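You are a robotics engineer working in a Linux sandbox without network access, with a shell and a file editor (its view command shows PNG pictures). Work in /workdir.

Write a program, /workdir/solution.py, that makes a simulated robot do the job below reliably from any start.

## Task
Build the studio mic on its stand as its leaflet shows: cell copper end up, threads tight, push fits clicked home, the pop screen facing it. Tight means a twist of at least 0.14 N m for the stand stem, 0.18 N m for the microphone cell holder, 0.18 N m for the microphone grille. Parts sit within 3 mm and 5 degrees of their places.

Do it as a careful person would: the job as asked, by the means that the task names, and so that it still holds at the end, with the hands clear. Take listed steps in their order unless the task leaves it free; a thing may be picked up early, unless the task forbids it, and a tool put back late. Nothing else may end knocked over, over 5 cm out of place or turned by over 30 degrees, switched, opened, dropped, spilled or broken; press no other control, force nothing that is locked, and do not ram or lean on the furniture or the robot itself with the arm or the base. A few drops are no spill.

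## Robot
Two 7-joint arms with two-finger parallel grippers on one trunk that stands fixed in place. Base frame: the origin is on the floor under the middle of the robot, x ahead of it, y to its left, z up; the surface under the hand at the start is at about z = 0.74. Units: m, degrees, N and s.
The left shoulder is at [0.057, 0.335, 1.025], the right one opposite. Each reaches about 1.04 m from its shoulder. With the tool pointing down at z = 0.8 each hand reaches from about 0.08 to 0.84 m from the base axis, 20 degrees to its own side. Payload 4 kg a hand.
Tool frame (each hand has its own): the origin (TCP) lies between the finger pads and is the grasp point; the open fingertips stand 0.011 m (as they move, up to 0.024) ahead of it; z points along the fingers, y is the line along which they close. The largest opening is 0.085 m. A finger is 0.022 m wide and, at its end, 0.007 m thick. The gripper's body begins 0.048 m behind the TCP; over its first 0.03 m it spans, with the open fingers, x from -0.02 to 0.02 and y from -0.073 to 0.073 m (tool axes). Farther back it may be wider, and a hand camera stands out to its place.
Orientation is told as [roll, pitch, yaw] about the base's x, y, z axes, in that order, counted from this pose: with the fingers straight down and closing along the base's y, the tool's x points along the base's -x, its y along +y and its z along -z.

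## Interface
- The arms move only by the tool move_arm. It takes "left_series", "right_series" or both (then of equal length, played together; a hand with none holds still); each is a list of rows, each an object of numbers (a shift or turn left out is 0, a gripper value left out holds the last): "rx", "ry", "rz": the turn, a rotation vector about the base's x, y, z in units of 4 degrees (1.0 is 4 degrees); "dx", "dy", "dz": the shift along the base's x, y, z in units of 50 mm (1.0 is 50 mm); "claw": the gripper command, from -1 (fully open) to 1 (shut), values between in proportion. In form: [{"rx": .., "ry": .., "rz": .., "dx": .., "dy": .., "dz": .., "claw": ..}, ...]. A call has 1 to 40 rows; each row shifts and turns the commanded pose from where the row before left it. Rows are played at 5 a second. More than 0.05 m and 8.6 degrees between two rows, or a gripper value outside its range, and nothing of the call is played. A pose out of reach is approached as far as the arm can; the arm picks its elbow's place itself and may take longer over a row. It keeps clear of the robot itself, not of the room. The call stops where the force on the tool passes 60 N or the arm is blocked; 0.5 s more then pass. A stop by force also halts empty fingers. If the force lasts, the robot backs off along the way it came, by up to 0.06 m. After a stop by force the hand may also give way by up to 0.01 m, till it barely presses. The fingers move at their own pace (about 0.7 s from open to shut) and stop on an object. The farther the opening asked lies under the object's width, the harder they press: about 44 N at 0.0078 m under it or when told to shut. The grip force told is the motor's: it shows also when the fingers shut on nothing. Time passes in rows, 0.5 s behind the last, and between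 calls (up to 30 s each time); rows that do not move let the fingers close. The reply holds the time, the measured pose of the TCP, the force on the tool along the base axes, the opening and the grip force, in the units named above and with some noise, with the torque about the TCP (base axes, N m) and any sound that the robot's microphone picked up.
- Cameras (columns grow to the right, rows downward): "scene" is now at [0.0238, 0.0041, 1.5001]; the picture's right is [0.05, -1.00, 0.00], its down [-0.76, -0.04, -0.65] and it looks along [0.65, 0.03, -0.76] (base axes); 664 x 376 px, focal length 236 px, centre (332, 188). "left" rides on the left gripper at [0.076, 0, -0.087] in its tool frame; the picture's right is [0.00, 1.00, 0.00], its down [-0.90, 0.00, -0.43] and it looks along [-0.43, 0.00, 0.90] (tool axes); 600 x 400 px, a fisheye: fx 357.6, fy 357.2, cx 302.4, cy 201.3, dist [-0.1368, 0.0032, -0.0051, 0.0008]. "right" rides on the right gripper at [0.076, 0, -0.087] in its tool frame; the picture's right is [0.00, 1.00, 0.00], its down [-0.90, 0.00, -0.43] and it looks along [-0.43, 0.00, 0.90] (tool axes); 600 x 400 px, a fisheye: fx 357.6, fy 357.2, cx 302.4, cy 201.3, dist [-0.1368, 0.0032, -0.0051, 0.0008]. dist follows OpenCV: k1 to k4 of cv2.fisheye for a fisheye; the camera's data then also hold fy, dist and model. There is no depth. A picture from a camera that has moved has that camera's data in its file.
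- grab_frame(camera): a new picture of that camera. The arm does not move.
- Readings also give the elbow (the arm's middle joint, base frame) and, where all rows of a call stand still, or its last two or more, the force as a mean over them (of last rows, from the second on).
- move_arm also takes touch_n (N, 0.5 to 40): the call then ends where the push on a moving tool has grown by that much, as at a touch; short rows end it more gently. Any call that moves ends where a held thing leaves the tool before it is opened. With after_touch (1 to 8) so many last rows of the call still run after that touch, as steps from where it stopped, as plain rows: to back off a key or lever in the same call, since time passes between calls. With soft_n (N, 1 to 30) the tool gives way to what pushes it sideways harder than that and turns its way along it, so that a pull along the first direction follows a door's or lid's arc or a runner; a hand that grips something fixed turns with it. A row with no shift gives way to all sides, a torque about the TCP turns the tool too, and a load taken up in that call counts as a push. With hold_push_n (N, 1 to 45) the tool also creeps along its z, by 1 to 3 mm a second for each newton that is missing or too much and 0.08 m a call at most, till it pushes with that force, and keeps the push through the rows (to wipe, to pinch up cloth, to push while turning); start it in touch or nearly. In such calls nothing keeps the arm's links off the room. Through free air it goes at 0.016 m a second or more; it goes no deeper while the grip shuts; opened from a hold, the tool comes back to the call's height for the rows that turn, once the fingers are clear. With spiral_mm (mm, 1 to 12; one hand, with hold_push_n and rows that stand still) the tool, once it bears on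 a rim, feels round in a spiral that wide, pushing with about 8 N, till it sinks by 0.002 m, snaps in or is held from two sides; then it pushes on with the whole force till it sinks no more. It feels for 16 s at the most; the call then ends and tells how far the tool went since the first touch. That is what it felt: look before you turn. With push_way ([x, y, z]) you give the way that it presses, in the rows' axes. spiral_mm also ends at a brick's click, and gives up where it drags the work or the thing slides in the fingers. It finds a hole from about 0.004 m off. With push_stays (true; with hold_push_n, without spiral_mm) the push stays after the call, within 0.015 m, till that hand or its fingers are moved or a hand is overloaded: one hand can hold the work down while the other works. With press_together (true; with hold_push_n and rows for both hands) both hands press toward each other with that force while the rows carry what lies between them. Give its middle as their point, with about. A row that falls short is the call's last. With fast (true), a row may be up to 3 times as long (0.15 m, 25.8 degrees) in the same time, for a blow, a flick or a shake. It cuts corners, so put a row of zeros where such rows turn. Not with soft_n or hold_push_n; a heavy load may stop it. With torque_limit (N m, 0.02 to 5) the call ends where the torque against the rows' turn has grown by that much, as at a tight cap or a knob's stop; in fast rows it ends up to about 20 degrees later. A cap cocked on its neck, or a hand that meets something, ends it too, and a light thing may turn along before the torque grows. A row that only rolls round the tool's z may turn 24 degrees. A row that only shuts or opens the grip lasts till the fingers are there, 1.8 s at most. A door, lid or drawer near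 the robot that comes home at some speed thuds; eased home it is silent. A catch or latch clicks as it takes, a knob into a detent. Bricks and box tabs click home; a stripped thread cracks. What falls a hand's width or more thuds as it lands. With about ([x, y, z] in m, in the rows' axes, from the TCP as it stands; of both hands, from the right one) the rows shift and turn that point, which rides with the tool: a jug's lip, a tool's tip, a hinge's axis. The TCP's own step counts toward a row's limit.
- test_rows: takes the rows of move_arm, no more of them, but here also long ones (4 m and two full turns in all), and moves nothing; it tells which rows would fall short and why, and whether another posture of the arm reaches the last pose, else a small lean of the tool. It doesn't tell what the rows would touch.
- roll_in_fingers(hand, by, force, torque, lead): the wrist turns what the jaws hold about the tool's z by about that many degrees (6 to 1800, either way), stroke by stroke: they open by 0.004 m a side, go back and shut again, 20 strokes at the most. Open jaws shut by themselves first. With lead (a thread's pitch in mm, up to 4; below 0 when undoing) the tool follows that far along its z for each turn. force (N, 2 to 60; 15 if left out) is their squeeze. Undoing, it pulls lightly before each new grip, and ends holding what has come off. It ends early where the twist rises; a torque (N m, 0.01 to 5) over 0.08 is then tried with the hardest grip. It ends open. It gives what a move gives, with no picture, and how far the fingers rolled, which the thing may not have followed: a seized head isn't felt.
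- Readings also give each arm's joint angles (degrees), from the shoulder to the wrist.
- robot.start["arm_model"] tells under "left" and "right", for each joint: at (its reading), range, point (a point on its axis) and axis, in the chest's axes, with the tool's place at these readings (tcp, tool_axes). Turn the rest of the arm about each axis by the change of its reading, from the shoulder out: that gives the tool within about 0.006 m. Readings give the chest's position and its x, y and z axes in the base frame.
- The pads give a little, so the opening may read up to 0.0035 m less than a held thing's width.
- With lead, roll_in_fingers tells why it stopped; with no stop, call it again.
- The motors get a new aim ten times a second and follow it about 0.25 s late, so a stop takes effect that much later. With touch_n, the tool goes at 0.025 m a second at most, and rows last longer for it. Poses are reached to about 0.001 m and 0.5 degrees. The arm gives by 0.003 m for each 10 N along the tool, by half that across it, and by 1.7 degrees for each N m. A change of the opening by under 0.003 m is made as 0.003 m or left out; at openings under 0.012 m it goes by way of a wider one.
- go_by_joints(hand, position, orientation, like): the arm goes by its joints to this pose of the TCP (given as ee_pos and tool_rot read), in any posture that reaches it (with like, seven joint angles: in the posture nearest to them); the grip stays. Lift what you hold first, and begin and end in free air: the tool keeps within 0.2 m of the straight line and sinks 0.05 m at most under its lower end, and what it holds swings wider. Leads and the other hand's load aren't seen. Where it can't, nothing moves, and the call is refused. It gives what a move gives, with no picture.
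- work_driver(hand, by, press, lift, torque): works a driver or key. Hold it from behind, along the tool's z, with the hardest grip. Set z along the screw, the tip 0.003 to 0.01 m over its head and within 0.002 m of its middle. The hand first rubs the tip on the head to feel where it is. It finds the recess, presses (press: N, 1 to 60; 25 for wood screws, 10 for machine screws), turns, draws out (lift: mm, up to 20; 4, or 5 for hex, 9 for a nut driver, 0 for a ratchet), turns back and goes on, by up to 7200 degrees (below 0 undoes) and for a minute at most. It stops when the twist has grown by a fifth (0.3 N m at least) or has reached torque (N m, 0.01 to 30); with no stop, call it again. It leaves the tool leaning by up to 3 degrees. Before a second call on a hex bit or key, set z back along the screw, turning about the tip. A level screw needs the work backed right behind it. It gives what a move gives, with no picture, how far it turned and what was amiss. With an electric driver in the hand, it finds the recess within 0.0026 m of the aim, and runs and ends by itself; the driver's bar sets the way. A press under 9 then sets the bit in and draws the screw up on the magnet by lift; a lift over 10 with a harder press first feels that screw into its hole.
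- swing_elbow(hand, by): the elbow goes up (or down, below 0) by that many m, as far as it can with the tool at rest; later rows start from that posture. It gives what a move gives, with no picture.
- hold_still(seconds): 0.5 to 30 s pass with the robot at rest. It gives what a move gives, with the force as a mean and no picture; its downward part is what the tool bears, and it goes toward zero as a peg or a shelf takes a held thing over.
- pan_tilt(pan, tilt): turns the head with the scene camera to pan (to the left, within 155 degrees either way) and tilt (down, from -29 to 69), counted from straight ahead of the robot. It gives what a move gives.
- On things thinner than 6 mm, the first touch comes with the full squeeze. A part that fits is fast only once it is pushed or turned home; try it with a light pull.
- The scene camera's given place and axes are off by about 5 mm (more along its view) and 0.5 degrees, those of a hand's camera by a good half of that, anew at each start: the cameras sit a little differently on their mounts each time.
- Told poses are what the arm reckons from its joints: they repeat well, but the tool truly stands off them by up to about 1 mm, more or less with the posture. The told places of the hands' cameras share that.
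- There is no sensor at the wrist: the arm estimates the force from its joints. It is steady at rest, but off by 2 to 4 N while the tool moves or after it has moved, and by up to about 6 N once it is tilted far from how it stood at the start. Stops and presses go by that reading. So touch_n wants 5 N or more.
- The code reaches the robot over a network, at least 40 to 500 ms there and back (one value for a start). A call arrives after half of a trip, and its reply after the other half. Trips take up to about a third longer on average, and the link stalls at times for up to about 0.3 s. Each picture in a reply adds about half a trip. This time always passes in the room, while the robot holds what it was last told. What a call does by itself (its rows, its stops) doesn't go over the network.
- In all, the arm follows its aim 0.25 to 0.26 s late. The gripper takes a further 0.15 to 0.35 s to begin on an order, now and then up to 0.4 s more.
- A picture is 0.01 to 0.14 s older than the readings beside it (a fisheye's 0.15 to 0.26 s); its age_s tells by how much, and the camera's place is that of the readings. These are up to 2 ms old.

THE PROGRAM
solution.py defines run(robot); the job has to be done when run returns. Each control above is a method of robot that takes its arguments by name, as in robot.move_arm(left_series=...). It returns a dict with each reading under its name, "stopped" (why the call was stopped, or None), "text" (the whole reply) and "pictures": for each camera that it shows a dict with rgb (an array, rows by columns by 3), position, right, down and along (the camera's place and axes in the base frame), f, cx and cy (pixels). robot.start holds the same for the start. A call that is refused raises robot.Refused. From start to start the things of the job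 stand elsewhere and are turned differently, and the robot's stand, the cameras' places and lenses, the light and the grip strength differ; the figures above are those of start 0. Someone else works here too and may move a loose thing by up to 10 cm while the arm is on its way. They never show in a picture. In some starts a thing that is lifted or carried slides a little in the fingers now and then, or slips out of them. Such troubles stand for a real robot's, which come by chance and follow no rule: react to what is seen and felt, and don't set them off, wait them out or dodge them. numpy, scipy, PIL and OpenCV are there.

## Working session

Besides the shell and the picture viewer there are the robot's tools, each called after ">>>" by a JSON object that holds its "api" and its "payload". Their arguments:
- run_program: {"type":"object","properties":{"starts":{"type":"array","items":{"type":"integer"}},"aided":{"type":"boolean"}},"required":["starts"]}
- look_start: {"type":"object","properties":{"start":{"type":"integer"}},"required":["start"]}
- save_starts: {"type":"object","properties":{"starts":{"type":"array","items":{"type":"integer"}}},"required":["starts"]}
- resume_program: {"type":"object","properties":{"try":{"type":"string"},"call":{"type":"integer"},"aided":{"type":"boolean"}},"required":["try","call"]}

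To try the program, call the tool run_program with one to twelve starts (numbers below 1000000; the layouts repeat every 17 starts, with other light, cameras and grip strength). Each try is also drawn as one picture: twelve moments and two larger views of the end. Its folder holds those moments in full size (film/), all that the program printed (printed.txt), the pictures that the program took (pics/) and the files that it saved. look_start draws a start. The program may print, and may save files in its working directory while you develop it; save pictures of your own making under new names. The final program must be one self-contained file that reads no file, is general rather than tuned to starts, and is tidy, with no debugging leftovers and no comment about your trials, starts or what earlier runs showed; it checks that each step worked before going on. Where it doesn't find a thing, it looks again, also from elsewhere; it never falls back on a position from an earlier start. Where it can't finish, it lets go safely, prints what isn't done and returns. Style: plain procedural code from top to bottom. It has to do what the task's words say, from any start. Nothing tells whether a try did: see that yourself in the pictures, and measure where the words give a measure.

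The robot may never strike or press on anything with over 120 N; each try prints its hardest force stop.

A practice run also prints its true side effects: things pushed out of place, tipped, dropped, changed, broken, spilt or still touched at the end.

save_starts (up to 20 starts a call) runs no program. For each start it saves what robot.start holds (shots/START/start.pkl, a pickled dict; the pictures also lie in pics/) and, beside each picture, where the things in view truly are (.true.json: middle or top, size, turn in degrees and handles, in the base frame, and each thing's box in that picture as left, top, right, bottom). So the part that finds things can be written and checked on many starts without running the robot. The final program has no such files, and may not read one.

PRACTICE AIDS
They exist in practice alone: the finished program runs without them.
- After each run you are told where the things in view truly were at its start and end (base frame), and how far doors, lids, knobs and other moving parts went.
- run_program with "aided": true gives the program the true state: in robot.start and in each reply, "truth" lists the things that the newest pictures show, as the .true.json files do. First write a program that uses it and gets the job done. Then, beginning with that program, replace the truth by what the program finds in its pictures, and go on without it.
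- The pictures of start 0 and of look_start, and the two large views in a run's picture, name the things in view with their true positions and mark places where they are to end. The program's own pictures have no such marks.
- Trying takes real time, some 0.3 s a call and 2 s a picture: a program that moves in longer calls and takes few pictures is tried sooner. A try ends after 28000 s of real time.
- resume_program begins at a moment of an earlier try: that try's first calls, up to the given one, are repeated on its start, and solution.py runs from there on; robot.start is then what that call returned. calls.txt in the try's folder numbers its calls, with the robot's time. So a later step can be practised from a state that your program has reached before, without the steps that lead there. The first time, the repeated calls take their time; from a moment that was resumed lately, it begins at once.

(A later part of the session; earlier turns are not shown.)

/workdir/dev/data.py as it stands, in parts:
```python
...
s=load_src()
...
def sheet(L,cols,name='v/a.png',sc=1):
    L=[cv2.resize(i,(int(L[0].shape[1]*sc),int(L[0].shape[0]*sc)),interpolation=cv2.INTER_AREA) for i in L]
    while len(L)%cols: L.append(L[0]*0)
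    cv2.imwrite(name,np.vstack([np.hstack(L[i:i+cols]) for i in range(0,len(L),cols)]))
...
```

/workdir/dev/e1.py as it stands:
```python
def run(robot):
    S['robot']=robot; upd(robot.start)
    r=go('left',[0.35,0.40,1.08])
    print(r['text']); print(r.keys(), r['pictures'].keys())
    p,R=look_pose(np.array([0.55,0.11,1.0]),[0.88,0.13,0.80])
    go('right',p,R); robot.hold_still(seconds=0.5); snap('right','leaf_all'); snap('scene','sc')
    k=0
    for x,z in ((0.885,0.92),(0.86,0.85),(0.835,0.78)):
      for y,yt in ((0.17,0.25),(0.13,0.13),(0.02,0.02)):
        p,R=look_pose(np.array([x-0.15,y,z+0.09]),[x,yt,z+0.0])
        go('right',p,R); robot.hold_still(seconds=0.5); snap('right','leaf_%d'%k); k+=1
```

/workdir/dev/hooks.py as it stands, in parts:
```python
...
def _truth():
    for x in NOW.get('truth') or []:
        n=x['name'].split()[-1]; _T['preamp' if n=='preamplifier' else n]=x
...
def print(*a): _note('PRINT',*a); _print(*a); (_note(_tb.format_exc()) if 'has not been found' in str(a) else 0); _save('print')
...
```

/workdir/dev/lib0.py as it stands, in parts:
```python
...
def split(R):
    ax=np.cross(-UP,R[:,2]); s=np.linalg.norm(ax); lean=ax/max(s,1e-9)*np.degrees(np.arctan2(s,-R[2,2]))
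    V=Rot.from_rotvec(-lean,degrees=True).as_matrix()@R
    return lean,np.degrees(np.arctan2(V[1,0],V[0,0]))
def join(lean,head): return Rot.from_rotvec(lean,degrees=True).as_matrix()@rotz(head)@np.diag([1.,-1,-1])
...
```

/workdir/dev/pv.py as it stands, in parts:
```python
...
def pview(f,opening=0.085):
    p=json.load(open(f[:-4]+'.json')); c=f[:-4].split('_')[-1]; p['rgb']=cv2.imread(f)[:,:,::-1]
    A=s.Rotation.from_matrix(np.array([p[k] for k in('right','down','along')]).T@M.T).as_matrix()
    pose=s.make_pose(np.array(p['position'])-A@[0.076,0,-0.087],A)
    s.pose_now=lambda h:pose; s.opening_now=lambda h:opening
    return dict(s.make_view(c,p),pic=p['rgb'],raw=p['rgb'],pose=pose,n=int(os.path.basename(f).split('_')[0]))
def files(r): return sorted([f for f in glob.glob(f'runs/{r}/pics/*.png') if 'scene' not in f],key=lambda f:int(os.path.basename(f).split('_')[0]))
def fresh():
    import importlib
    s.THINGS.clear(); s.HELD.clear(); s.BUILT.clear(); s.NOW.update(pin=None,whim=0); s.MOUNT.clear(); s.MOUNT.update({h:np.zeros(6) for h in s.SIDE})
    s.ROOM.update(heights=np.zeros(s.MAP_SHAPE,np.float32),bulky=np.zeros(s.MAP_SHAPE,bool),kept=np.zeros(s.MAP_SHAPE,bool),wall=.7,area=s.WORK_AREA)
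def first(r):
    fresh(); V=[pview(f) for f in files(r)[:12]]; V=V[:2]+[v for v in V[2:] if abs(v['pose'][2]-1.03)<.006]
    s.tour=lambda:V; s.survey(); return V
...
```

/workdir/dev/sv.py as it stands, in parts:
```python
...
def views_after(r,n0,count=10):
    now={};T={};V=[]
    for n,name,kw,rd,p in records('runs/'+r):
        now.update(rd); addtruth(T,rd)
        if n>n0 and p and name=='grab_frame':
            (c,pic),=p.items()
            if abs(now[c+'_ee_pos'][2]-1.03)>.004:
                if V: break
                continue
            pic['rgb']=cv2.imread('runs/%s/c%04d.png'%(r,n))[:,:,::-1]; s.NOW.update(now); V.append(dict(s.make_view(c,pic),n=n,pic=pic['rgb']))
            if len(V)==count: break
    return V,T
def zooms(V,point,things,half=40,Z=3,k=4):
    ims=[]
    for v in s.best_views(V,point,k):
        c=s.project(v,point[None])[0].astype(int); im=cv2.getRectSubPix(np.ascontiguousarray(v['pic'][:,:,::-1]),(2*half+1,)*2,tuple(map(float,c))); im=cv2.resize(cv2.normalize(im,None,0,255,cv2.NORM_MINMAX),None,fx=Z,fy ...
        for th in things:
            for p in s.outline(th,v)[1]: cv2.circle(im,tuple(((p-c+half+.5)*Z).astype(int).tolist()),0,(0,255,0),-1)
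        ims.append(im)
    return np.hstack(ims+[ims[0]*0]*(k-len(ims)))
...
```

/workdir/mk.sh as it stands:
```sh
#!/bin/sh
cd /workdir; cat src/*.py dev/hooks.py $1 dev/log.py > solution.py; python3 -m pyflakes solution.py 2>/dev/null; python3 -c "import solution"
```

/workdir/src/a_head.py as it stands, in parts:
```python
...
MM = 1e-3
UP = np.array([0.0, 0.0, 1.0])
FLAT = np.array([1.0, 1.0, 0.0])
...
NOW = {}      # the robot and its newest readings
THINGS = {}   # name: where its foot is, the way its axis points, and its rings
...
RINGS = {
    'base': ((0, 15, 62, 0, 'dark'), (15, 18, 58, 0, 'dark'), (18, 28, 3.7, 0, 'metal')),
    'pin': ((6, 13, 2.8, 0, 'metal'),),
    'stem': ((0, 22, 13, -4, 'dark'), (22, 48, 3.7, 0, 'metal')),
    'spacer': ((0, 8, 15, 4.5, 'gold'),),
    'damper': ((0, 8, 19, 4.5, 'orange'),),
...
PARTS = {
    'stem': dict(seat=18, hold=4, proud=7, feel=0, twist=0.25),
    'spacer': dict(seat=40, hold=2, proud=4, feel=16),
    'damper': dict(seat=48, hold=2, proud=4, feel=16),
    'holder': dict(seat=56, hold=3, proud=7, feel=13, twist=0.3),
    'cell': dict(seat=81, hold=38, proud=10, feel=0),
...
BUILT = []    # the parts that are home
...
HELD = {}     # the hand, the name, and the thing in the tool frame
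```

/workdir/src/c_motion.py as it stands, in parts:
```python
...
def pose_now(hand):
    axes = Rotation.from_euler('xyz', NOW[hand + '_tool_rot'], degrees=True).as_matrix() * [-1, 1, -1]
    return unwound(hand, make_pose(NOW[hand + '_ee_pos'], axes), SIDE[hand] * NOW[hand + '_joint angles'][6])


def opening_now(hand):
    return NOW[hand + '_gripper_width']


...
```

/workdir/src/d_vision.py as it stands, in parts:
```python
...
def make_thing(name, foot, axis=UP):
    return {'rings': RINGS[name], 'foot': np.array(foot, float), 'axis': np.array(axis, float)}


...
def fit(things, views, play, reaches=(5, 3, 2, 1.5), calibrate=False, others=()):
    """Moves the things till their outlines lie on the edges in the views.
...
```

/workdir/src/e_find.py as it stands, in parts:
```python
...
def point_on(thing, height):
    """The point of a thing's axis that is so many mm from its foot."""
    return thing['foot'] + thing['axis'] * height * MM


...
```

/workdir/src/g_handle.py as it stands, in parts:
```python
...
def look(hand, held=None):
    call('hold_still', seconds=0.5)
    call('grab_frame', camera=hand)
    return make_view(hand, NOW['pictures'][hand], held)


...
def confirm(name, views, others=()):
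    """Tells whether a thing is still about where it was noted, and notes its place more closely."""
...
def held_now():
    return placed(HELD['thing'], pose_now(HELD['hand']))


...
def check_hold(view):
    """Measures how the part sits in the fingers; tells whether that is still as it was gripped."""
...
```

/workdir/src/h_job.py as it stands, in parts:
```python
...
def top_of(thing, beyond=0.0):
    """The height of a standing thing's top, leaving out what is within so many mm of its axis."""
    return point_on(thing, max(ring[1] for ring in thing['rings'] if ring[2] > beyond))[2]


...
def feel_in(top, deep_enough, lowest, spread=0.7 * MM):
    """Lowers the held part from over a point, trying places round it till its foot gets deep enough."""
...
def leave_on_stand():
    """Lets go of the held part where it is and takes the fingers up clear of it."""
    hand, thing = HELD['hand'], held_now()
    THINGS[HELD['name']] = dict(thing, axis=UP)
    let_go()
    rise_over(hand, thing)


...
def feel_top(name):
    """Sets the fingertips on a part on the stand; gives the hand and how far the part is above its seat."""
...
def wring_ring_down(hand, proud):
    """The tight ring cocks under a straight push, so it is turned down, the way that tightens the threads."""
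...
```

```bash
cd /workdir; cat > dev/pl.py <<'E'
import sys; sys.path.insert(0,'dev')
from pv import *
fresh(); r,a,b=sys.argv[1],int(sys.argv[2]),int(sys.argv[3]); L=[]
for f in files(r):
    n=int(os.path.basename(f).split('_')[0])
    if a<=n<=b:
        v=pview(f)
        if abs(v['pose'][2]-1.03)>.006:
            print(n,v['camera'][0],np.round(v['pose']*[1e3,1e3,1e3,1,1,1]).astype(int).tolist(),end='; ')
            im=v['raw'][:,:,::-1].copy(); cv2.putText(im,str(n),(60,40),0,1.2,(0,255,0),3); L.append(im)
sheet(L[:20],5,sc=.5)
E
python3 dev/pl.py 073_start158 560 1403; awk '$1>600 && $1<720 {printf "%s:%s:%s ",$1,$2,substr($4,1,1)}' runs/073_start158/calls.txt
```

```text
570 l [447, 45, 802, 0, 0, -40]; 574 l [608, 11, 970, 0, 0, -30]; 599 l [377, -30, 856, 0, 0, -50]; 617 l [377, -30, 776, 0, 0, -50]; 621 l [608, 11, 953, 0, 0, -31]; 625 l [471, 43, 854, -1, -1, -30]; 633 l [475, 42, 855, 0, 0, -30]; 651 l [474, 42, 776, 0, 0, -30]; 657 l [608, 11, 955, 0, 0, -30]; 661 l [474, 42, 856, 0, 1, -30]; 669 l [475, 41, 856, 0, 0, -30]; 684 l [477, 41, 776, 0, 0, -30]; 690 l [607, 11, 954, 0, 0, -31]; 716 r [709, -93, 850, 0, 0, 40]; 736 r [707, -93, 771, 0, 0, 40]; 741 r [607, 10, 981, 0, 0, 32]; 765 l [473, 165, 843, 0, 0, -20]; 780 l [474, 164, 764, 0, 0, -20]; 785 l [609, 10, 989, 0, 0, -30]; 1338 l [473, 64, 842, 0, 1, -15]; 1341 l [423, 17, 848, 0, 0, 0]; 1352 r [423, 17, 843, 0, 0, -10]; 601:1249.8:m 602:1251.1:m 603:1252.5:h 604:1252.8:g 605:1254.5:m 606:1256.2:m 607:1257.5:h 608:1257.8:g 609:1261.7:m 610:1264.2:m 611:1265.7:m 612:1267.3:m 613:1268.9:m 614:1270.1:m 615:1271.5:h 616:1271.9:g 617:1274.1:m 618:1276.2:m 619:1280.2:m 620:1281.3:m 621:1283.3:m 622:1285.0:m 623:1287.0:m 624:1289.0:m 625:1290.1:m 626:1291.1:m 627:1292.1:m 628:1293.2:m 629:1295.4:m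 630:1296.7:h 631:1297.1:g 632:1298.7:m 633:1300.1:m 634:1301.6:m 635:1302.8:m 636:1304.2:h 637:1304.6:g 638:1305.9:m 639:1307.0:m 640:1308.0:m 641:1309.1:m 642:1311.5:m 643:1312.9:m 644:1314.1:m 645:1315.6:m 646:1318.8:m 647:1320.3:m 648:1323.2:m 649:1326.4:m 650:1330.5:m 651:1335.3:m 652:1336.3:m 653:1337.4:m 654:1340.5:m 655:1342.2:m 656:1343.6:m 657:1345.4:m 658:1349.1:m 659:1352.1:m 660:1354.8:m 661:1356.1:h 662:1356.5:g 663:1358.8:m 664:1360.8:m 665:1364.9:m 666:1366.2:m 667:1367.2:m 668:1368.3:m 669:1369.4:m 670:1370.4:m 671:1372.1:m 672:1373.6:m 673:1375.8:m 674:1378.0:m 675:1379.0:m 676:1380.1:m 677:1381.2:m 678:1382.2:m 679:1383.9:m 680:1385.3:h 681:1385.7:g 682:1387.3:m 683:1388.8:m 684:1390.5:m 685:1391.8:h 686:1392.2:g 687:1393.6:m 688:1394.6:m 689:1395.7:m 690:1396.8:m 691:1399.1:m 692:1400.5:m 693:1401.5:m 694:1403.2:m 695:1406.0:m 696:1407.7:m 697:1410.5:m 698:1414.0:m 699:1418.4:m 700:1419.5:m 701:1420.6:m 702:1423.0:m 703:1424.7:m 704:1425.7:m 705:1427.7:m 706:1430.2:m 707:1432.8:m 708:1435.6:m 709:1437.0:h 710:1437.3:g 711:1439.6:m 712:1441.6:m 713:1445.8:m 714:1446.9:m 715:1447.9:m 716:1450.1:m 717:1451.6:m 718:1453.7:m 719:1455.8:m 
```

View /workdir/v/a.png

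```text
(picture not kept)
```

```bash
cd /workdir; cat > /tmp/q.py <<'E'
import sys; sys.path.insert(0,'dev')
from pv import *
from sv import zooms
fresh(); F=files('073_start158'); C=[l.split() for l in open('runs/073_start158/calls.txt')]
G=[int(c[0]) for c in C if c[3]=='grab_frame']; N=[int(os.path.basename(f).split('_')[0]) for f in F[2:]]
print(len(G),len(N)); g=G[N.index(785)]; print(g,' '.join('%s:%.1f'%(C[i][0],float(C[i][1])-float(C[i-1][1])) for i in range(g,G[N.index(785)+1])))
V=[pview(f) for f,n in zip(F[2:],N) if n>785]; print([v['n'] for v in V[::10]],[G[N.index(v['n'])] for v in V[::10]])
P=np.array([.606,.009,.9]); rows=[]
for k in (0,1,3,5,7):
    rows.append(zooms(V[10*k:10*k+10],P,[],65,2,4))
cv2.imwrite('v/a.png',np.vstack(rows))
E
python3 /tmp/q.py; cat src/c_motion.py
```

```text
179 179
729 730:1.4 731:1.2 732:1.0 733:1.8 734:4.3 735:1.4 736:1.6 737:1.4 738:4.4 739:1.6 740:1.5 741:1.0 742:1.1 743:1.1 744:1.0 745:1.1 746:1.9 747:3.3 748:1.0 749:1.5 750:1.7 751:1.0 752:1.1 753:1.0 754:1.2 755:2.1 756:3.3 757:1.1 758:2.0 759:1.7 760:1.0 761:2.0 762:3.3 763:1.0 764:1.9 765:1.7 766:1.2 767:1.0 768:1.0 769:1.1 770:5.8 771:2.0 772:1.1 773:1.2 774:1.4 775:1.1 776:1.1 777:3.5 778:2.2 779:2.1 780:1.4 781:0.4
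[838, 900, 960, 1028, 1093, 1154, 1217, 1281, 1338, 1391, 1449] [781, 842, 901, 967, 1031, 1091, 1153, 1216, 1273, 1325, 1382]


# ---------------------------------------------------------------- moving the hands

def call(control, **arguments):
    """Runs one of the robot's controls and keeps its readings."""
    try:
        NOW.update(getattr(NOW['robot'], control)(**arguments))
    except NOW['robot'].Refused as refusal:
        raise RuntimeError(f'{control} was refused: {refusal}') from None
    for sound in re.findall(r'\b(?:snap|pop)\b', ' '.join(re.findall('heard:.*', NOW['text']))):
        NOW['loose'] = sound == 'pop'
    if HELD and 'left the tool' in NOW['text']:
        HELD.clear()
        raise RuntimeError('it slipped out of the fingers')


def pose_now(hand):
    axes = Rotation.from_euler('xyz', NOW[hand + '_tool_rot'], degrees=True).as_matrix() * [-1, 1, -1]
    return unwound(hand, make_pose(NOW[hand + '_ee_pos'], axes), SIDE[hand] * NOW[hand + '_joint angles'][6])


def opening_now(hand):
    return NOW[hand + '_gripper_width']


def play(hand, poses, **options):
    """Plays the steps between these poses; tells whether the call was stopped."""
    axes = tool_axes(poses)
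    turns = Rotation.from_matrix(axes[1:] @ axes[:-1].transpose(0, 2, 1)).as_rotvec(degrees=True)
    steps = np.c_[np.diff(poses[:, :3], axis=0) / 0.05, turns / 4]
    rows = [dict(zip(('dx', 'dy', 'dz', 'rx', 'ry', 'rz'), step)) for step in steps.tolist()]
    call('move_arm', **{hand + '_series': rows}, **options)
    return bool(NOW['stopped'])


def set_opening(hand, opening):
    call('move_arm', **{hand + '_series': [{'claw': float(np.clip(1 - opening / 0.0425, -1, 1))}]})


def keep_elbow_up(hand):
    """The elbow strays sideways while the wrist turns, and would meet what stands beside the table."""
    stray = np.array(NOW[hand + '_elbow']) - arm_posture(hand, pose_now(hand)[None])[1][0]
    if length(stray) > 0.06 or stray[1] > 0.008 and NOW[hand + '_elbow'][1] > ROOM['wall'] - 0.15:
        call('swing_elbow', hand=hand, by=0.1)


def go_untwisted(hand, pose):
    """Goes by the joints to a pose near the shoulder, unwinding the first and third joint on the way."""
    call('go_by_joints', hand=hand, position=pose[:3].tolist(), orientation=[0, 0, float(wrap(pose[5] - 180))],
         like=[0, 0, 0, 100, 0, 80, float(NOW[hand + '_joint angles'][6])])
    if NOW['stopped']:
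        raise RuntimeError(f'the {hand} arm was stopped: {NOW["stopped"]}')


def move(hand, goal):
    """Goes straight to a pose through free air, in pieces short enough to watch the elbow."""
    change = goal - pose_now(hand)
    pieces = max(length(change[:3]) / 0.5, length(change[3:5]) / 14, abs(change[5]) / 48, 0.1)
    if arm_posture(hand, np.linspace(goal - change, goal, 8))[1][:, 1].max() > ROOM['wall'] - 0.115:
        pieces *= 2.5
    for left in range(int(np.ceil(pieces)), 0, -1):
        start = pose_now(hand)
        change = (goal - start) / left
        rows = max(length(change[:3]) / 0.035, (length(change[3:5]) + abs(change[5])) / 8.2, 1)
        if play(hand, np.linspace(start, start + change, int(np.ceil(rows)) + 1)):
            raise RuntimeError(f'the {hand} arm was stopped: {NOW["stopped"]}')
        keep_elbow_up(hand)
    miss = goal - pose_now(hand)
    if length(miss[:3]) > 6 * MM or length(miss[3:]) > 3:
        raise RuntimeError(f'the {hand} hand fell short of its aim')
```

View /workdir/v/a.png

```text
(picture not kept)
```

```bash
cd /workdir; cat nt.sh ex.sh rs.sh; cat /tmp/e1.py | head -30; for r in $(ls runs | grep -E '^0(4|5|6|7)'); do f=runs/$r/notes.txt; [ -f $f ] && grep -q "in ring" $f && echo "$r $(grep -E ' ring' $f | cut -d' ' -f2- | sed 's/ring //' | head -7 | tr '\n' ';')"; done | cut -c1-220
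```

```text
#!/bin/sh
egrep "${3:-PRINT|lineup| in | top |False}" /workdir/runs/$1/notes.txt | sed 's/ crown-whole/ cw/; s/^\([0-9]*\) [0-9]* */\1 /; s/lineup/L/; s/relerr //' | cut -c1-90 | head -${2:-60} | tr '\n' ';'; echo
#!/bin/sh
# ex.sh run state file : builds a solution that loads the state and runs experiment() of the file
cd /workdir; f=$(ls runs/$1/state_$2.pkl runs/$1/state_$2_*.pkl 2>/dev/null| head -1)
cat $3 > /tmp/resume.py
cat >> /tmp/resume.py <<F

def run(robot):
    for a,b in zip((THINGS,MOUNT,ROOM,HELD,BUILT,NOW),_pk.load(open('/workdir/$f','rb'))): a.extend(b) if a is BUILT else a.update(b)
    ROOM.setdefault('mapped',set()); ROOM.setdefault('area',((0.2,0.92),WORK_AREA[1])); RINGS['base']=THINGS['base']['rings']
    NOW.update(robot.start,robot=robot); experiment()
F
./mk.sh /tmp/resume.py
#!/bin/sh
# rs.sh run step : builds a solution that goes on from the saved state
cd /workdir; f=$(ls runs/$1/state_$2.pkl runs/$1/state_$2_*.pkl 2>/dev/null| head -1); echo $f
cat > /tmp/resume.py <<F

_ps,_done=persist,['survey']
def begin(robot):
    for a,b in zip((THINGS,MOUNT,ROOM,HELD,BUILT,NOW),_pk.load(open('/workdir/$f','rb'))): a.extend(b) if a is BUILT else a.update(b)
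    ROOM.setdefault('mapped',set()); ROOM.setdefault('area',((0.2,0.92),WORK_AREA[1])); RINGS['base']=THINGS['base']['rings']
    NOW.update(robot.start,robot=robot); _done.extend(BUILT+['base']*bool(BUILT))
    if 'print' in '$f': recover()
def persist(n): return n in _done or _ps(n)
F
./mk.sh /tmp/resume.py
def show(tag,hand='right'):
    _truth(); f=lambda k:'%s%st%s'%(k[0],np.round(np.array(_T[k]['centre'])*1e3).astype(int).tolist(),_T[k]['tilt'])
    _print(tag,_mm(pose_now(hand)[:3]),NOW[hand+'_wrist_force'],'Mz',NOW[hand+'_moment'][2],'w%.1f'%(opening_now(hand)*1e3),f('ring'),f('preamp'),(NOW['stopped'] or '')[:14],re.findall('heard:.*',NOW['text']) or '')
043_start52 1311 STEP ring;1311 take left [0.0, -0.0, -20.0] c1.9;1321  confirm True 0.62 [-1.1,0.7,0.0] tilt0.0;1363  hold True 0.53 [-0.3,1.4,23.6] [-0.9,0.0,-0.5] tilt0.0;1363 lineup relerr [0.3,-0.0] crown-whole [-0.
043_start55 1439 STEP ring;1439 take left [0.0, -0.0, -0.0] c4.8;1456  confirm True 0.74 [-1.8,0.9,0.0] tilt0.0;1480  hold True 0.56 [0.2,-0.0,23.9] [-1.5,1.1,0.3] tilt0.0;1480 lineup relerr [1.1,-0.8] crown-whole [0.1,-
043_start57 1340 STEP ring;1340 take left [0.0, -0.0, -0.0] c2.1;1348  confirm True 0.81 [0.7,-1.8,-0.0] tilt0.0;1381  hold True 0.58 [-0.5,0.4,23.7] [-0.4,-1.0,-0.1] tilt0.0;1381 lineup relerr [-0.1,-0.8] crown-whole [0
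043_start58 1443 STEP ring;1443 take left [0.0, 0.0, -160.0] c3.4;1457  confirm True 0.84 [1.4,1.8,0.0] tilt0.0;1475  hold True 0.62 [0.2,-0.6,24.1] [-0.9,0.7,-0.2] tilt0.0;1475 lineup relerr [0.5,-0.4] crown-whole [-0.1
044_start59 1099 STEP ring;1099 take left [0.0, -0.0, -30.0] c1.9;1108  confirm True 0.57 [-0.1,1.1,0.0] tilt0.0;1137  hold True 0.49 [-1.8,-0.1,24.5] [-0.2,0.8,0.4] tilt0.0;1137 lineup relerr [0.7,0.4] crown-whole [-0.0
044_start61 1333 STEP ring;1333 take left [0.0, -0.0, -0.0] c2.9;1344  confirm True 0.80 [-0.4,-0.9,0.0] tilt0.0;1380  hold True 0.60 [-1.0,0.9,23.4] [-0.6,-0.3,0.2] tilt0.0;1380 lineup relerr [0.2,-0.6] crown-whole [0.0
044_start63 1172 STEP ring;1172 take left [0.0, -0.0, -20.0] c2.3;1179  confirm True 0.72 [-0.3,1.1,0.0] tilt0.0;1211  hold True 0.60 [0.1,0.1,23.8] [-0.2,0.6,-0.4] tilt0.0;1211 lineup relerr [-0.2,0.3] crown-whole [0.1,
044_start64 1609 STEP ring;1609 take left [0.0, -0.0, -0.0] c2.7;1621  confirm True 0.88 [-0.0,0.2,0.0] tilt0.0;1652  hold True 0.61 [-1.3,-0.7,23.9] [-1.3,0.5,0.1] tilt0.0;1652 lineup relerr [1.1,-0.3] crown-whole [0.1,
044_start65 1193 STEP ring;1193 take left [0.0, 0.0, -150.0] c4.0;1206  confirm True 0.83 [-0.7,2.0,0.0] tilt0.0;1227  hold True 0.60 [-0.2,0.0,24.3] [-0.3,0.5,-0.1] tilt1.0;1227 lineup relerr [-0.0,0.6] crown-whole [0.1
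044_start67 1483 STEP ring;1483 take left [0.0, -0.0, -40.0] c1.8;1496  confirm True 0.60 [-0.6,-0.6,0.0] tilt0.0;1529  hold True 0.53 [-1.5,0.7,23.8] [-0.3,-0.4,0.2] tilt0.0;1529 lineup relerr [0.1,-0.3] crown-whole [0.
052_start99 2704 STEP ring;2704 take left [0.0, -0.0, 30.0] c3.1;2712  confirm True 0.88 [0.3,-1.4,0.0] tilt0.0;2731 DROP 0.75 [69.4,99.3,4.0] 180;2731 PRINT ring: dropped;2794 take left [0.0, -0.0, -0.0] c2.2;2806  conf
059_start102 1238 STEP ring;1238 take left [0.0, -0.0, -10.0] c2.0;1246  confirm True 0.73 [-2.5,-0.3,0.0] tilt0.0;1280  hold False 0.45 [-4.9,0.7,31.2] [-5.0,1.9,-6.5] tilt0.0;1285  hold True 0.50 [-4.9,0.8,31.2] [-5.0,
059_start104 1338 STEP ring;1338 take left [0.0, -0.0, -20.0] c2.0;1350  confirm True 0.65 [1.6,0.4,0.0] tilt0.0;1380  hold True 0.54 [-0.0,-0.1,23.4] [1.0,0.9,0.4] tilt0.0;1380 lineup relerr [0.5,-0.7] crown-whole [0.0,
059_start105 1196 STEP ring;1196 take left [0.0, -0.0, -40.0] c2.9;1208  confirm True 0.53 [-0.1,0.3,0.0] tilt0.0;1240  hold True 0.53 [0.8,-0.1,23.6] [0.3,0.6,0.0] tilt0.0;1240 lineup relerr [0.5,-0.4] crown-whole [-0.0
059_start107 1418 STEP ring;1418 take left [0.0, -0.0, -20.0] c2.2;1429  confirm True 0.52 [0.4,-0.9,0.0] tilt0.0;1460  hold True 0.46 [0.4,0.2,24.4] [-0.5,-0.8,-0.1] tilt0.0;1460 lineup relerr [0.5,-0.5] crown-whole [-0
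059_start110 1352 STEP ring;1352 take left [0.0, -0.0, -30.0] c1.9;1361  confirm True 0.61 [-1.1,-1.4,0.0] tilt0.0;1396  hold True 0.51 [-0.4,1.8,23.4] [-1.5,-1.2,-0.6] tilt0.0;1396 lineup relerr [0.3,-0.2] crown-whole [
059_start113 1778 STEP ring;1778 take right [0.0, -0.0, 20.0] c1.9;1786  confirm True 0.76 [-0.9,0.1,0.0] tilt0.0;1811  hold True 0.62 [-0.2,-0.0,24.4] [-0.2,-0.4,0.5] tilt0.0;1811 lineup relerr [-0.1,1.2] crown-whole [0
061_start120 1203 STEP ring;1203 take left [0.0, -0.0, -20.0] c1.9;1211  confirm True 0.72 [0.4,1.2,0.0] tilt0.0;1244  hold False 0.65 [0.4,-0.3,17.3] [0.2,0.8,0.7] tilt0.0;1249  hold True 0.67 [0.2,-0.3,17.3] [1.0,1.0,1
061_start123 2088 STEP ring;2088 take left [0.0, -0.0, 10.0] c2.8;2105  confirm True 0.88 [-0.5,1.2,0.0] tilt0.0;2124  hold True 0.56 [-1.4,-0.1,23.9] [-0.4,0.6,-0.2] tilt0.0;2124 lineup relerr [-0.1,0.3] crown-whole [0.
063_start123 1167 STEP ring;1167 take left [0.0, -0.0, -0.0] c4.8;1182  confirm True 0.83 [-0.8,1.0,0.0] tilt0.0;1204  sag 5.2 ref [-0.3,-0.2,23.4] true [0.4,-0.0,-0.3] tilt0.0;1209  hold True 0.57 [-0.9,-0.0,23.4] [-0.9
063_start131 1796 STEP ring;1796 take left [0.0, -0.0, -20.0] c2.3;1804  confirm True 0.68 [-1.2,-1.4,0.0] tilt0.0;1842  sag -0.2 ref [-1.1,1.0,23.8] true [0.4,0.1,0.1] tilt0.0;1842  hold True 0.58 [-1.2,1.8,23.8] [-1.6,
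068_start132 1739 STEP ring;1739 take left [0.0, -0.0, -0.0] c2.7;1754  confirm True 0.81 [-0.6,-0.2,0.0] tilt0.0;1794  sag -0.0 ref [-1.6,-0.1,23.9] true [0.1,-0.3,0.1] tilt0.0;1794  hold True 0.48 [-1.6,0.5,23.9] [-1.5
```

```bash
cd /workdir; for r in $(ls runs | grep -E '^0(4|5|6|7)'); do f=runs/$r/notes.txt; [ -f $f ] && grep -q "in ring" $f && echo "$r $(sed -n '/STEP ring/,/STEP liner/p' $f | grep -E 'lineup| in ring| top ring' | sed 's/^[0-9 ]*//; s/ring //; s/lineup relerr/L/; s/crown.*//' | head -6 | tr '\n' ';')"; done | cut -c1-150; for r in runs/06[4-7]*; do echo $r; head -24 $r/printed.txt | cut -c1-120; done | tail -64
```

```text
043_start52 L [0.3,-0.0] ;in [0.2,0.1,162.2];top 14.0 ;top -1.5 ;
043_start55 L [1.1,-0.8] ;in [0.2,-0.1,163.1];top 14.7 ;top -1.7 ;
043_start57 L [-0.1,-0.8] ;in [0.1,-0.1,163.3];top 15.2 ;top -1.2 ;top -1.2 ;
043_start58 L [0.5,-0.4] ;in [0.2,-0.4,163.3];top 15.8 ;top -0.7 ;top -0.7 ;
044_start59 L [0.7,0.4] ;in [-0.1,0.1,162.0];top 14.0 ;top -1.2 ;
044_start61 L [0.2,-0.6] ;in [-0.3,0.3,163.0];top 14.7 ;top -1.6 ;top -1.4 ;
044_start63 L [-0.2,0.3] ;in [-0.1,-0.4,162.7];top 13.6 ;top -2.8 ;top -2.6 ;
044_start64 L [1.1,-0.3] ;in [-0.2,0.6,162.8];top 14.5 ;top -1.4 ;top -1.3 ;
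044_start65 L [-0.0,0.6] ;in [-0.1,-0.0,163.0];top 14.7 ;top -1.6 ;
044_start67 L [0.1,-0.3] ;in [-0.2,0.7,162.9];top 14.7 ;top -1.3 ;
052_start99 L [0.6,-0.4] ;in [0.4,0.3,163.1];top 14.8 ;top 5.9 ;top 4.7 ;top 0.8 ;
059_start102 L [-0.3,0.7] ;in [-0.4,0.2,163.1];top 15.2 ;top -1.2 ;
059_start104 L [0.5,-0.7] ;in [-0.3,-0.0,162.1];top 14.4 ;top -1.3 ;
059_start105 L [0.5,-0.4] ;in [-0.0,-0.0,163.2];top 14.7 ;top -1.6 ;
059_start107 L [0.5,-0.5] ;in [-0.4,0.4,163.0];top 15.6 ;top -0.8 ;
059_start110 L [0.3,-0.2] ;in [0.2,0.1,162.9];top 14.7 ;top -1.4 ;
059_start113 L [-0.1,1.2] ;in [0.1,-0.2,162.6];top 14.5 ;top -1.6 ;
061_start120 L [0.4,0.4] ;in [0.4,0.1,163.5];top 15.6 ;top -0.9 ;
061_start123 L [-0.1,0.3] ;in [0.1,-0.5,163.3];top 15.2 ;top -1.5 ;
063_start123 L [0.9,1.5] ;in [-0.2,-0.4,163.2];top 15.7 ;top 20.0 LOOSE;
063_start131 L [0.0,-0.4] ;in [-0.0,-1.0,163.0];top 15.1 ;top -1.5 ;
068_start132 L [1.6,0.0] ;in [-0.2,-0.5,163.2];top 15.2 ;top -1.2 ;
runs/064_start123
start [605.6,12.3,926.4] [0.7, -1.3, 0.6] Mz 0.06 w42.4 r[606, 13, 907]t0 p[605, 12, 893]t0  
down [605.7,12.5,926.4] [0.3, -2.2, 3.7] Mz 0.07 w42.4 r[606, 13, 907]t1 p[605, 12, 893]t0  
down [605.7,12.3,926.4] [-0.4, -1.9, 6.0] Mz 0.07 w42.4 r[606, 13, 907]t0 p[605, 12, 893]t0  
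down [605.8,12.3,926.4] [-1.0, -2.2, 8.7] Mz 0.06 w42.4 r[606, 13, 907]t0 p[606, 12, 893]t0  
down [605.9,12.3,926.4] [-1.9, -2.8, 11.2] Mz 0.04 w42.4 r[606, 13, 907]t1 p[606, 12, 893]t0  
down [606.0,12.3,926.3] [-2.8, -3.4, 13.7] Mz 0.05 w42.4 r[606, 13, 907]t1 p[606, 12, 893]t0  
down [606.1,12.3,925.9] [-3.2, -3.6, 15.9] Mz 0.06 w42.4 r[606, 13, 907]t2 p[606, 12, 893]t0  
down [606.4,12.3,924.6] [-3.1, -3.7, 16.2] Mz 0.07 w42.4 r[606, 13, 906]t5 p[606, 12, 893]t0  
down [606.3,12.4,921.6] [-1.1, -4.2, 14.4] Mz 0.04 w42.4 r[606, 13, 903]t10 p[606, 12, 893]t0  
down [606.5,12.3,920.9] [-3.6, -5.1, 16.1] Mz 0.05 w42.4 r[606, 13, 902]t11 p[606, 12, 893]t0  
down [606.2,12.3,919.3] [-1.9, -5.0, 16.2] Mz 0.05 w42.4 r[606, 13, 900]t11 p[606, 12, 893]t0  
down [606.1,12.1,918.5] [-3.8, -5.7, 18.6] Mz 0.04 w42.4 r[606, 13, 900]t12 p[606, 12, 893]t0  
down [606.1,12.1,918.4] [-5.0, -6.4, 21.1] Mz 0.05 w42.4 r[606, 13, 900]t12 p[606, 12, 893]t0  
down [606.1,12.1,918.2] [-6.2, -7.3, 23.7] Mz 0.07 w42.4 r[606, 13, 900]t12 p[606, 12, 893]t0  
down [606.0,12.0,917.8] [-7.0, -7.8, 25.4] Mz 0.1 w42.4 r[606, 13, 900]t11 p[606, 12, 893]t0  
runs/065_start123
start [605.7,12.5,926.6] [0.7, -1.3, 0.6] Mz 0.06 w42.4 r[606, 13, 907]t0 p[605, 12, 893]t0  
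pushed [606.1,12.0,919.2] [-2.3, -3.6, 14.9] Mz 0.14 w42.4 r[606, 13, 901]t9 p[606, 12, 893]t0  
regrip [605.9,12.3,919.8] [1.1, -1.4, -0.1] Mz 0.18 w42.8 r[606, 13, 900]t9 p[605, 12, 893]t0  
pushed [605.7,12.1,917.2] [-6.6, -5.5, 20.9] Mz 0.25 w42.8 r[606, 13, 898]t9 p[606, 12, 893]t0  
regrip [606.0,12.4,917.4] [0.7, -0.8, 0.4] Mz 0.08 w42.4 r[605, 12, 898]t9 p[605, 12, 893]t0  
pushed [606.4,12.2,911.2] [-5.2, -4.8, 18.3] Mz 0.29 w42.4 r[606, 12, 892]t4 p[606, 12, 893]t0  
regrip [605.4,11.6,911.3] [-2.0, -1.9, 1.5] Mz 0.06 w42.8 r[606, 12, 892]t4 p[606, 12, 893]t0  
pushed [606.0,11.9,909.1] [-9.7, -6.7, 26.8] Mz 0.1 w42.4 r[606, 13, 891]t1 p[606, 12, 893]t0  
regrip [606.2,12.2,909.4] [1.5, -1.9, 4.2] Mz -0.02 w42.0 r[606, 13, 891]t1 p[605, 12, 893]t0  
pushed [606.5,12.3,908.7] [-6.1, -6.7, 28.3] Mz 0.0 w42.0 r[606, 13, 890]t0 p[606, 12, 893]t0  
regrip [605.8,12.1,909.4] [-4.2, -3.9, 4.3] Mz 0.11 w42.4 r[606, 13, 890]t0 p[606, 12, 893]t0  
pushed [605.9,12.2,909.4] [-10.1, -7.8, 27.4] Mz 0.11 w42.4 r[606, 13, 890]t0 p[606, 12, 893]t0  
regrip [605.6,11.7,909.8] [-0.1, -2.0, 1.5] Mz 0.17 w42.0 r[606, 13, 890]t0 p[605, 12, 893]t0  
runs/066_start123
start [605.7,12.5,926.6] [0.7, -1.3, 0.6] Mz 0.06 w42.4 r[606, 13, 907]t0 p[605, 12, 893]t0  
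twist 6 [606.0,12.2,925.4] [-1.3, -4.7, 6.7] Mz 0.1 w42.4 r[606, 13, 906]t0 p[605, 12, 893]t0  
twist 8 [606.1,12.0,923.9] [-2.1, -4.7, 7.8] Mz 0.11 w42.4 r[606, 13, 904]t0 p[606, 12, 893]t0  
twist 10 [605.8,12.2,921.3] [-1.5, -4.7, 8.2] Mz 0.2 w42.4 r[606, 13, 902]t0 p[605, 12, 893]t0  
twist 12 [606.1,12.2,917.0] [-1.2, -4.2, 9.3] Mz 0.24 w42.4 r[606, 13, 897]t0 p[605, 12, 893]t0  
twist 14 [606.3,12.2,910.0] [-3.1, -5.5, 10.4] Mz 0.34 w42.4 r[606, 13, 891]t0 p[605, 12, 893]t0  
twist 17 [606.4,11.9,909.9] [-3.2, -4.1, 16.5] Mz 0.25 w42.4 r[606, 12, 890]t0 p[606, 12, 893]t0  
twist 20 [606.5,12.0,909.6] [-3.2, -4.6, 19.5] Mz 0.25 w42.4 r[606, 12, 890]t0 p[606, 12, 893]t0  
runs/067_start120
twist 6 [613.5,18.8,917.8] [0.5, 4.1, 6.3] Mz 0.15 w42.6 r[613, 19, 904]t22 p[611, 18, 893]t0  
twist 8 [613.1,18.6,917.3] [-1.3, 5.2, 7.5] Mz 0.21 w42.9 r[613, 18, 902]t22 p[611, 18, 893]t0  
twist 10 [612.4,18.5,918.6] [-3.5, 3.1, 10.1] Mz 0.12 w43.7 r[613, 17, 902]t21 p[611, 18, 893]t0  
twist 12 [612.0,18.0,915.0] [-4.6, 2.9, 10.4] Mz 0.14 w42.9 r[612, 17, 902]t20 p[611, 18, 893]t0  
twist 14 [610.9,18.2,915.2] [-4.8, 4.3, 12.5] Mz 0.17 w43.3 r[611, 17, 902]t19 p[611, 18, 893]t0  
end [611.6,17.8,908.6] [-0.7, 0.0, -0.1] Mz 0.02 w55.5 r[611, 17, 902]t19 p[611, 18, 893]t0  
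Traceback (most recent call last):
  File "solution.py", line 1816, in run
    def run(robot): _run(Logged(robot))
                    ~~~~^^^^^^^^^^^^^^^
  File "solution.py", line 1792, in run
    NOW.update(robot.start,robot=robot); experiment()
                                         ~~~~~~~~~~^^
  File "solution.py", line 1786, in experiment
    try: build('ring')
         ~~~~~^^^^^^^^
  File "solution.py", line 1501, in build
    wring_ring_down(hand, proud)
    ~~~~~~~~~~~~~~~^^^^^^^^^^^^^
  File "solution.py", line 1449, in wring_ring_down
```

```bash
cd /workdir; cat > /tmp/q.py <<'E'
import sys; sys.path.insert(0,'dev')
from pv import *
r='073_start158'; first(r)
for n in list(s.PARTS)[:8]:
    del s.THINGS[n]; s.BUILT.append(n); k=s.PARTS[n]['seat']
    s.THINGS['base']['rings']=sorted([*s.THINGS['base']['rings'],*[(a+k,b+k,*c) for a,b,*c in s.RINGS[n]]],key=lambda r:r[1])
d=np.array([.607,.0105,.74])-s.THINGS['base']['foot']; s.THINGS['base']['foot']+=d; s.NOW['pin']['foot']+=d; del s.THINGS['ring']
s.HELD.update(hand='left',name='ring',width=.043,thing=s.make_thing('ring',[0,0,.0238],-s.UP),back=s.UP*.08)
pickle.dump((s.THINGS,s.MOUNT,s.ROOM,s.HELD,s.BUILT,dict(pin=s.NOW['pin'],whim=0,loose=False,haven={},chance=np.random.default_rng(0))),open(f'runs/{r}/state_ring.pkl','wb'))
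E
python3 /tmp/q.py
cat > /tmp/r0.py <<'E'
def show(tag,hand='left'):
    _truth(); f=lambda k:'%s%st%s'%(k[0],np.round(np.array(_T[k]['centre'])*1e3).astype(int).tolist(),_T[k]['tilt'])
    _print(tag,_mm(pose_now(hand)[:3]),'%.0f'%pose_now(hand)[5],NOW[hand+'_wrist_force'],'Mz',NOW[hand+'_moment'][2],'w%.1f'%(opening_now(hand)*1e3),f('ring'),f('preamp'),(NOW['stopped'] or '')[:30],re.findall('heard:.*',NOW['text']) or '',file=open('show.txt','a'))
def loud():
    global call
    _c=call
    def call(c,**k):
        try: _c(c,**k)
        finally:
            row=(k.get('left_series') or [{}])[0]
            show('claw' if 'claw' in row else 'push%s'%k['hold_push_n'] if 'hold_push_n' in k else 'touch' if 'touch_n' in k else c[:4])
def seton(off=(0,0)):
    view=look('left'); check_hold(view); confirm('base',[view],[held_now()]); whole=THINGS['base']
    crown=dict(whole,rings=[ring for ring in whole['rings'] if point_on(whole,ring[1]+62)[2]>top_of(whole)])
    fit([crown],[view],(1,1,0.1,0.02,0.02,1),(3,2,1.5),others=[held_now()])
    seat=point_on(whole,146)[2]; feel_in(crown['foot']*FLAT+UP*top_of(crown)+np.r_[off,0]*MM,seat+19*MM,seat-4*MM)
E
cat /tmp/r0.py - > /tmp/r1.py <<'E'
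def experiment():
    loud(); seton(); leave_on_stand(); hand,proud=feel_top('ring'); _print(proud)
    try: wring_ring_down(hand,proud)
    except RuntimeError as e: _print(e)
E
./ex.sh 073_start158 ring /tmp/r1.py && echo built
```

```text
built
```

>>> {"api": "resume_program", "payload": {"try": "073_start158", "call": 729, "aided": true}}

```text
start 158: the program ran to its end; ended at 1566 s after 57 calls; force stops 0; side effects: none; picture: runs/074_start158/film.png
truly, at the start (base frame, m): microphone stand base middle [0.647, 0.007, 0.755], turned -83.0 degrees; brass spacer middle [0.449, 0.089, 0.744], turned 121.0 degrees; orange rubber damper middle [0.489, 0.018, 0.744], turned -100.0 degrees; copper-topped cell middle [0.492, 0.05, 0.765], turned -71.0 degrees; red trim ring middle [0.472, 0.163, 0.744], turned -97.0 degrees; yellow foam liner middle [0.491, -0.049, 0.754], turned -35.0 degrees; stand stem middle [0.527, -0.143, 0.753], turned -132.0 degrees; microphone cell holder middle [0.602, 0.314, 0.761], turned -170.0 degrees; blue microphone sleeve middle [0.531, -0.273, 0.761], turned 39.0 degrees; microphone preamplifier middle [0.511, 0.271, 0.759], turned -10.0 degrees; microphone capsule middle [0.706, -0.093, 0.751], turned -78.0 degrees; microphone grille middle [0.408, -0.123, 0.763], turned -1.0 degrees; pop screen middle [0.69, 0.206, 0.855], turned -95.0 degrees; peg board middle [0.688, 0.181, 0.754], turned -95.0 degrees
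truly, at the end (base frame, m): microphone stand base middle [0.606, 0.009, 0.755], turned -78.0 degrees; red trim ring middle [0.606, 0.009, 0.891], turned 73.0 degrees; yellow foam liner middle [0.491, -0.049, 0.754], turned -35.0 degrees; stand stem middle [0.606, 0.009, 0.782], turned -47.0 degrees; microphone cell holder middle [0.606, 0.009, 0.826], turned 40.0 degrees; blue microphone sleeve middle [0.606, 0.009, 0.847], turned -78.0 degrees; microphone preamplifier middle [0.606, 0.009, 0.893], turned -99.0 degrees; microphone capsule middle [0.606, 0.009, 0.916], turned 170.0 degrees; microphone grille middle [0.408, -0.123, 0.763], turned -1.0 degrees; pop screen middle [0.69, 0.206, 0.855], turned -95.0 degrees; peg board middle [0.688, 0.181, 0.754], turned -95.0 degrees; microphone leaflet middle [0.869, -0.014, 0.873], turned -87.0 degrees; brass thumb nut middle [0.595, -0.463, 0.895], turned -90.0 degrees; valve guard middle [0.595, -0.56, 0.881], turned -90.0 degrees; valve middle [0.595, -0.51, 0.828], turned -90.0 degrees; valve middle [0.595, -0.56, 0.828], turned -90.0 degrees
0.014254205286006183
```

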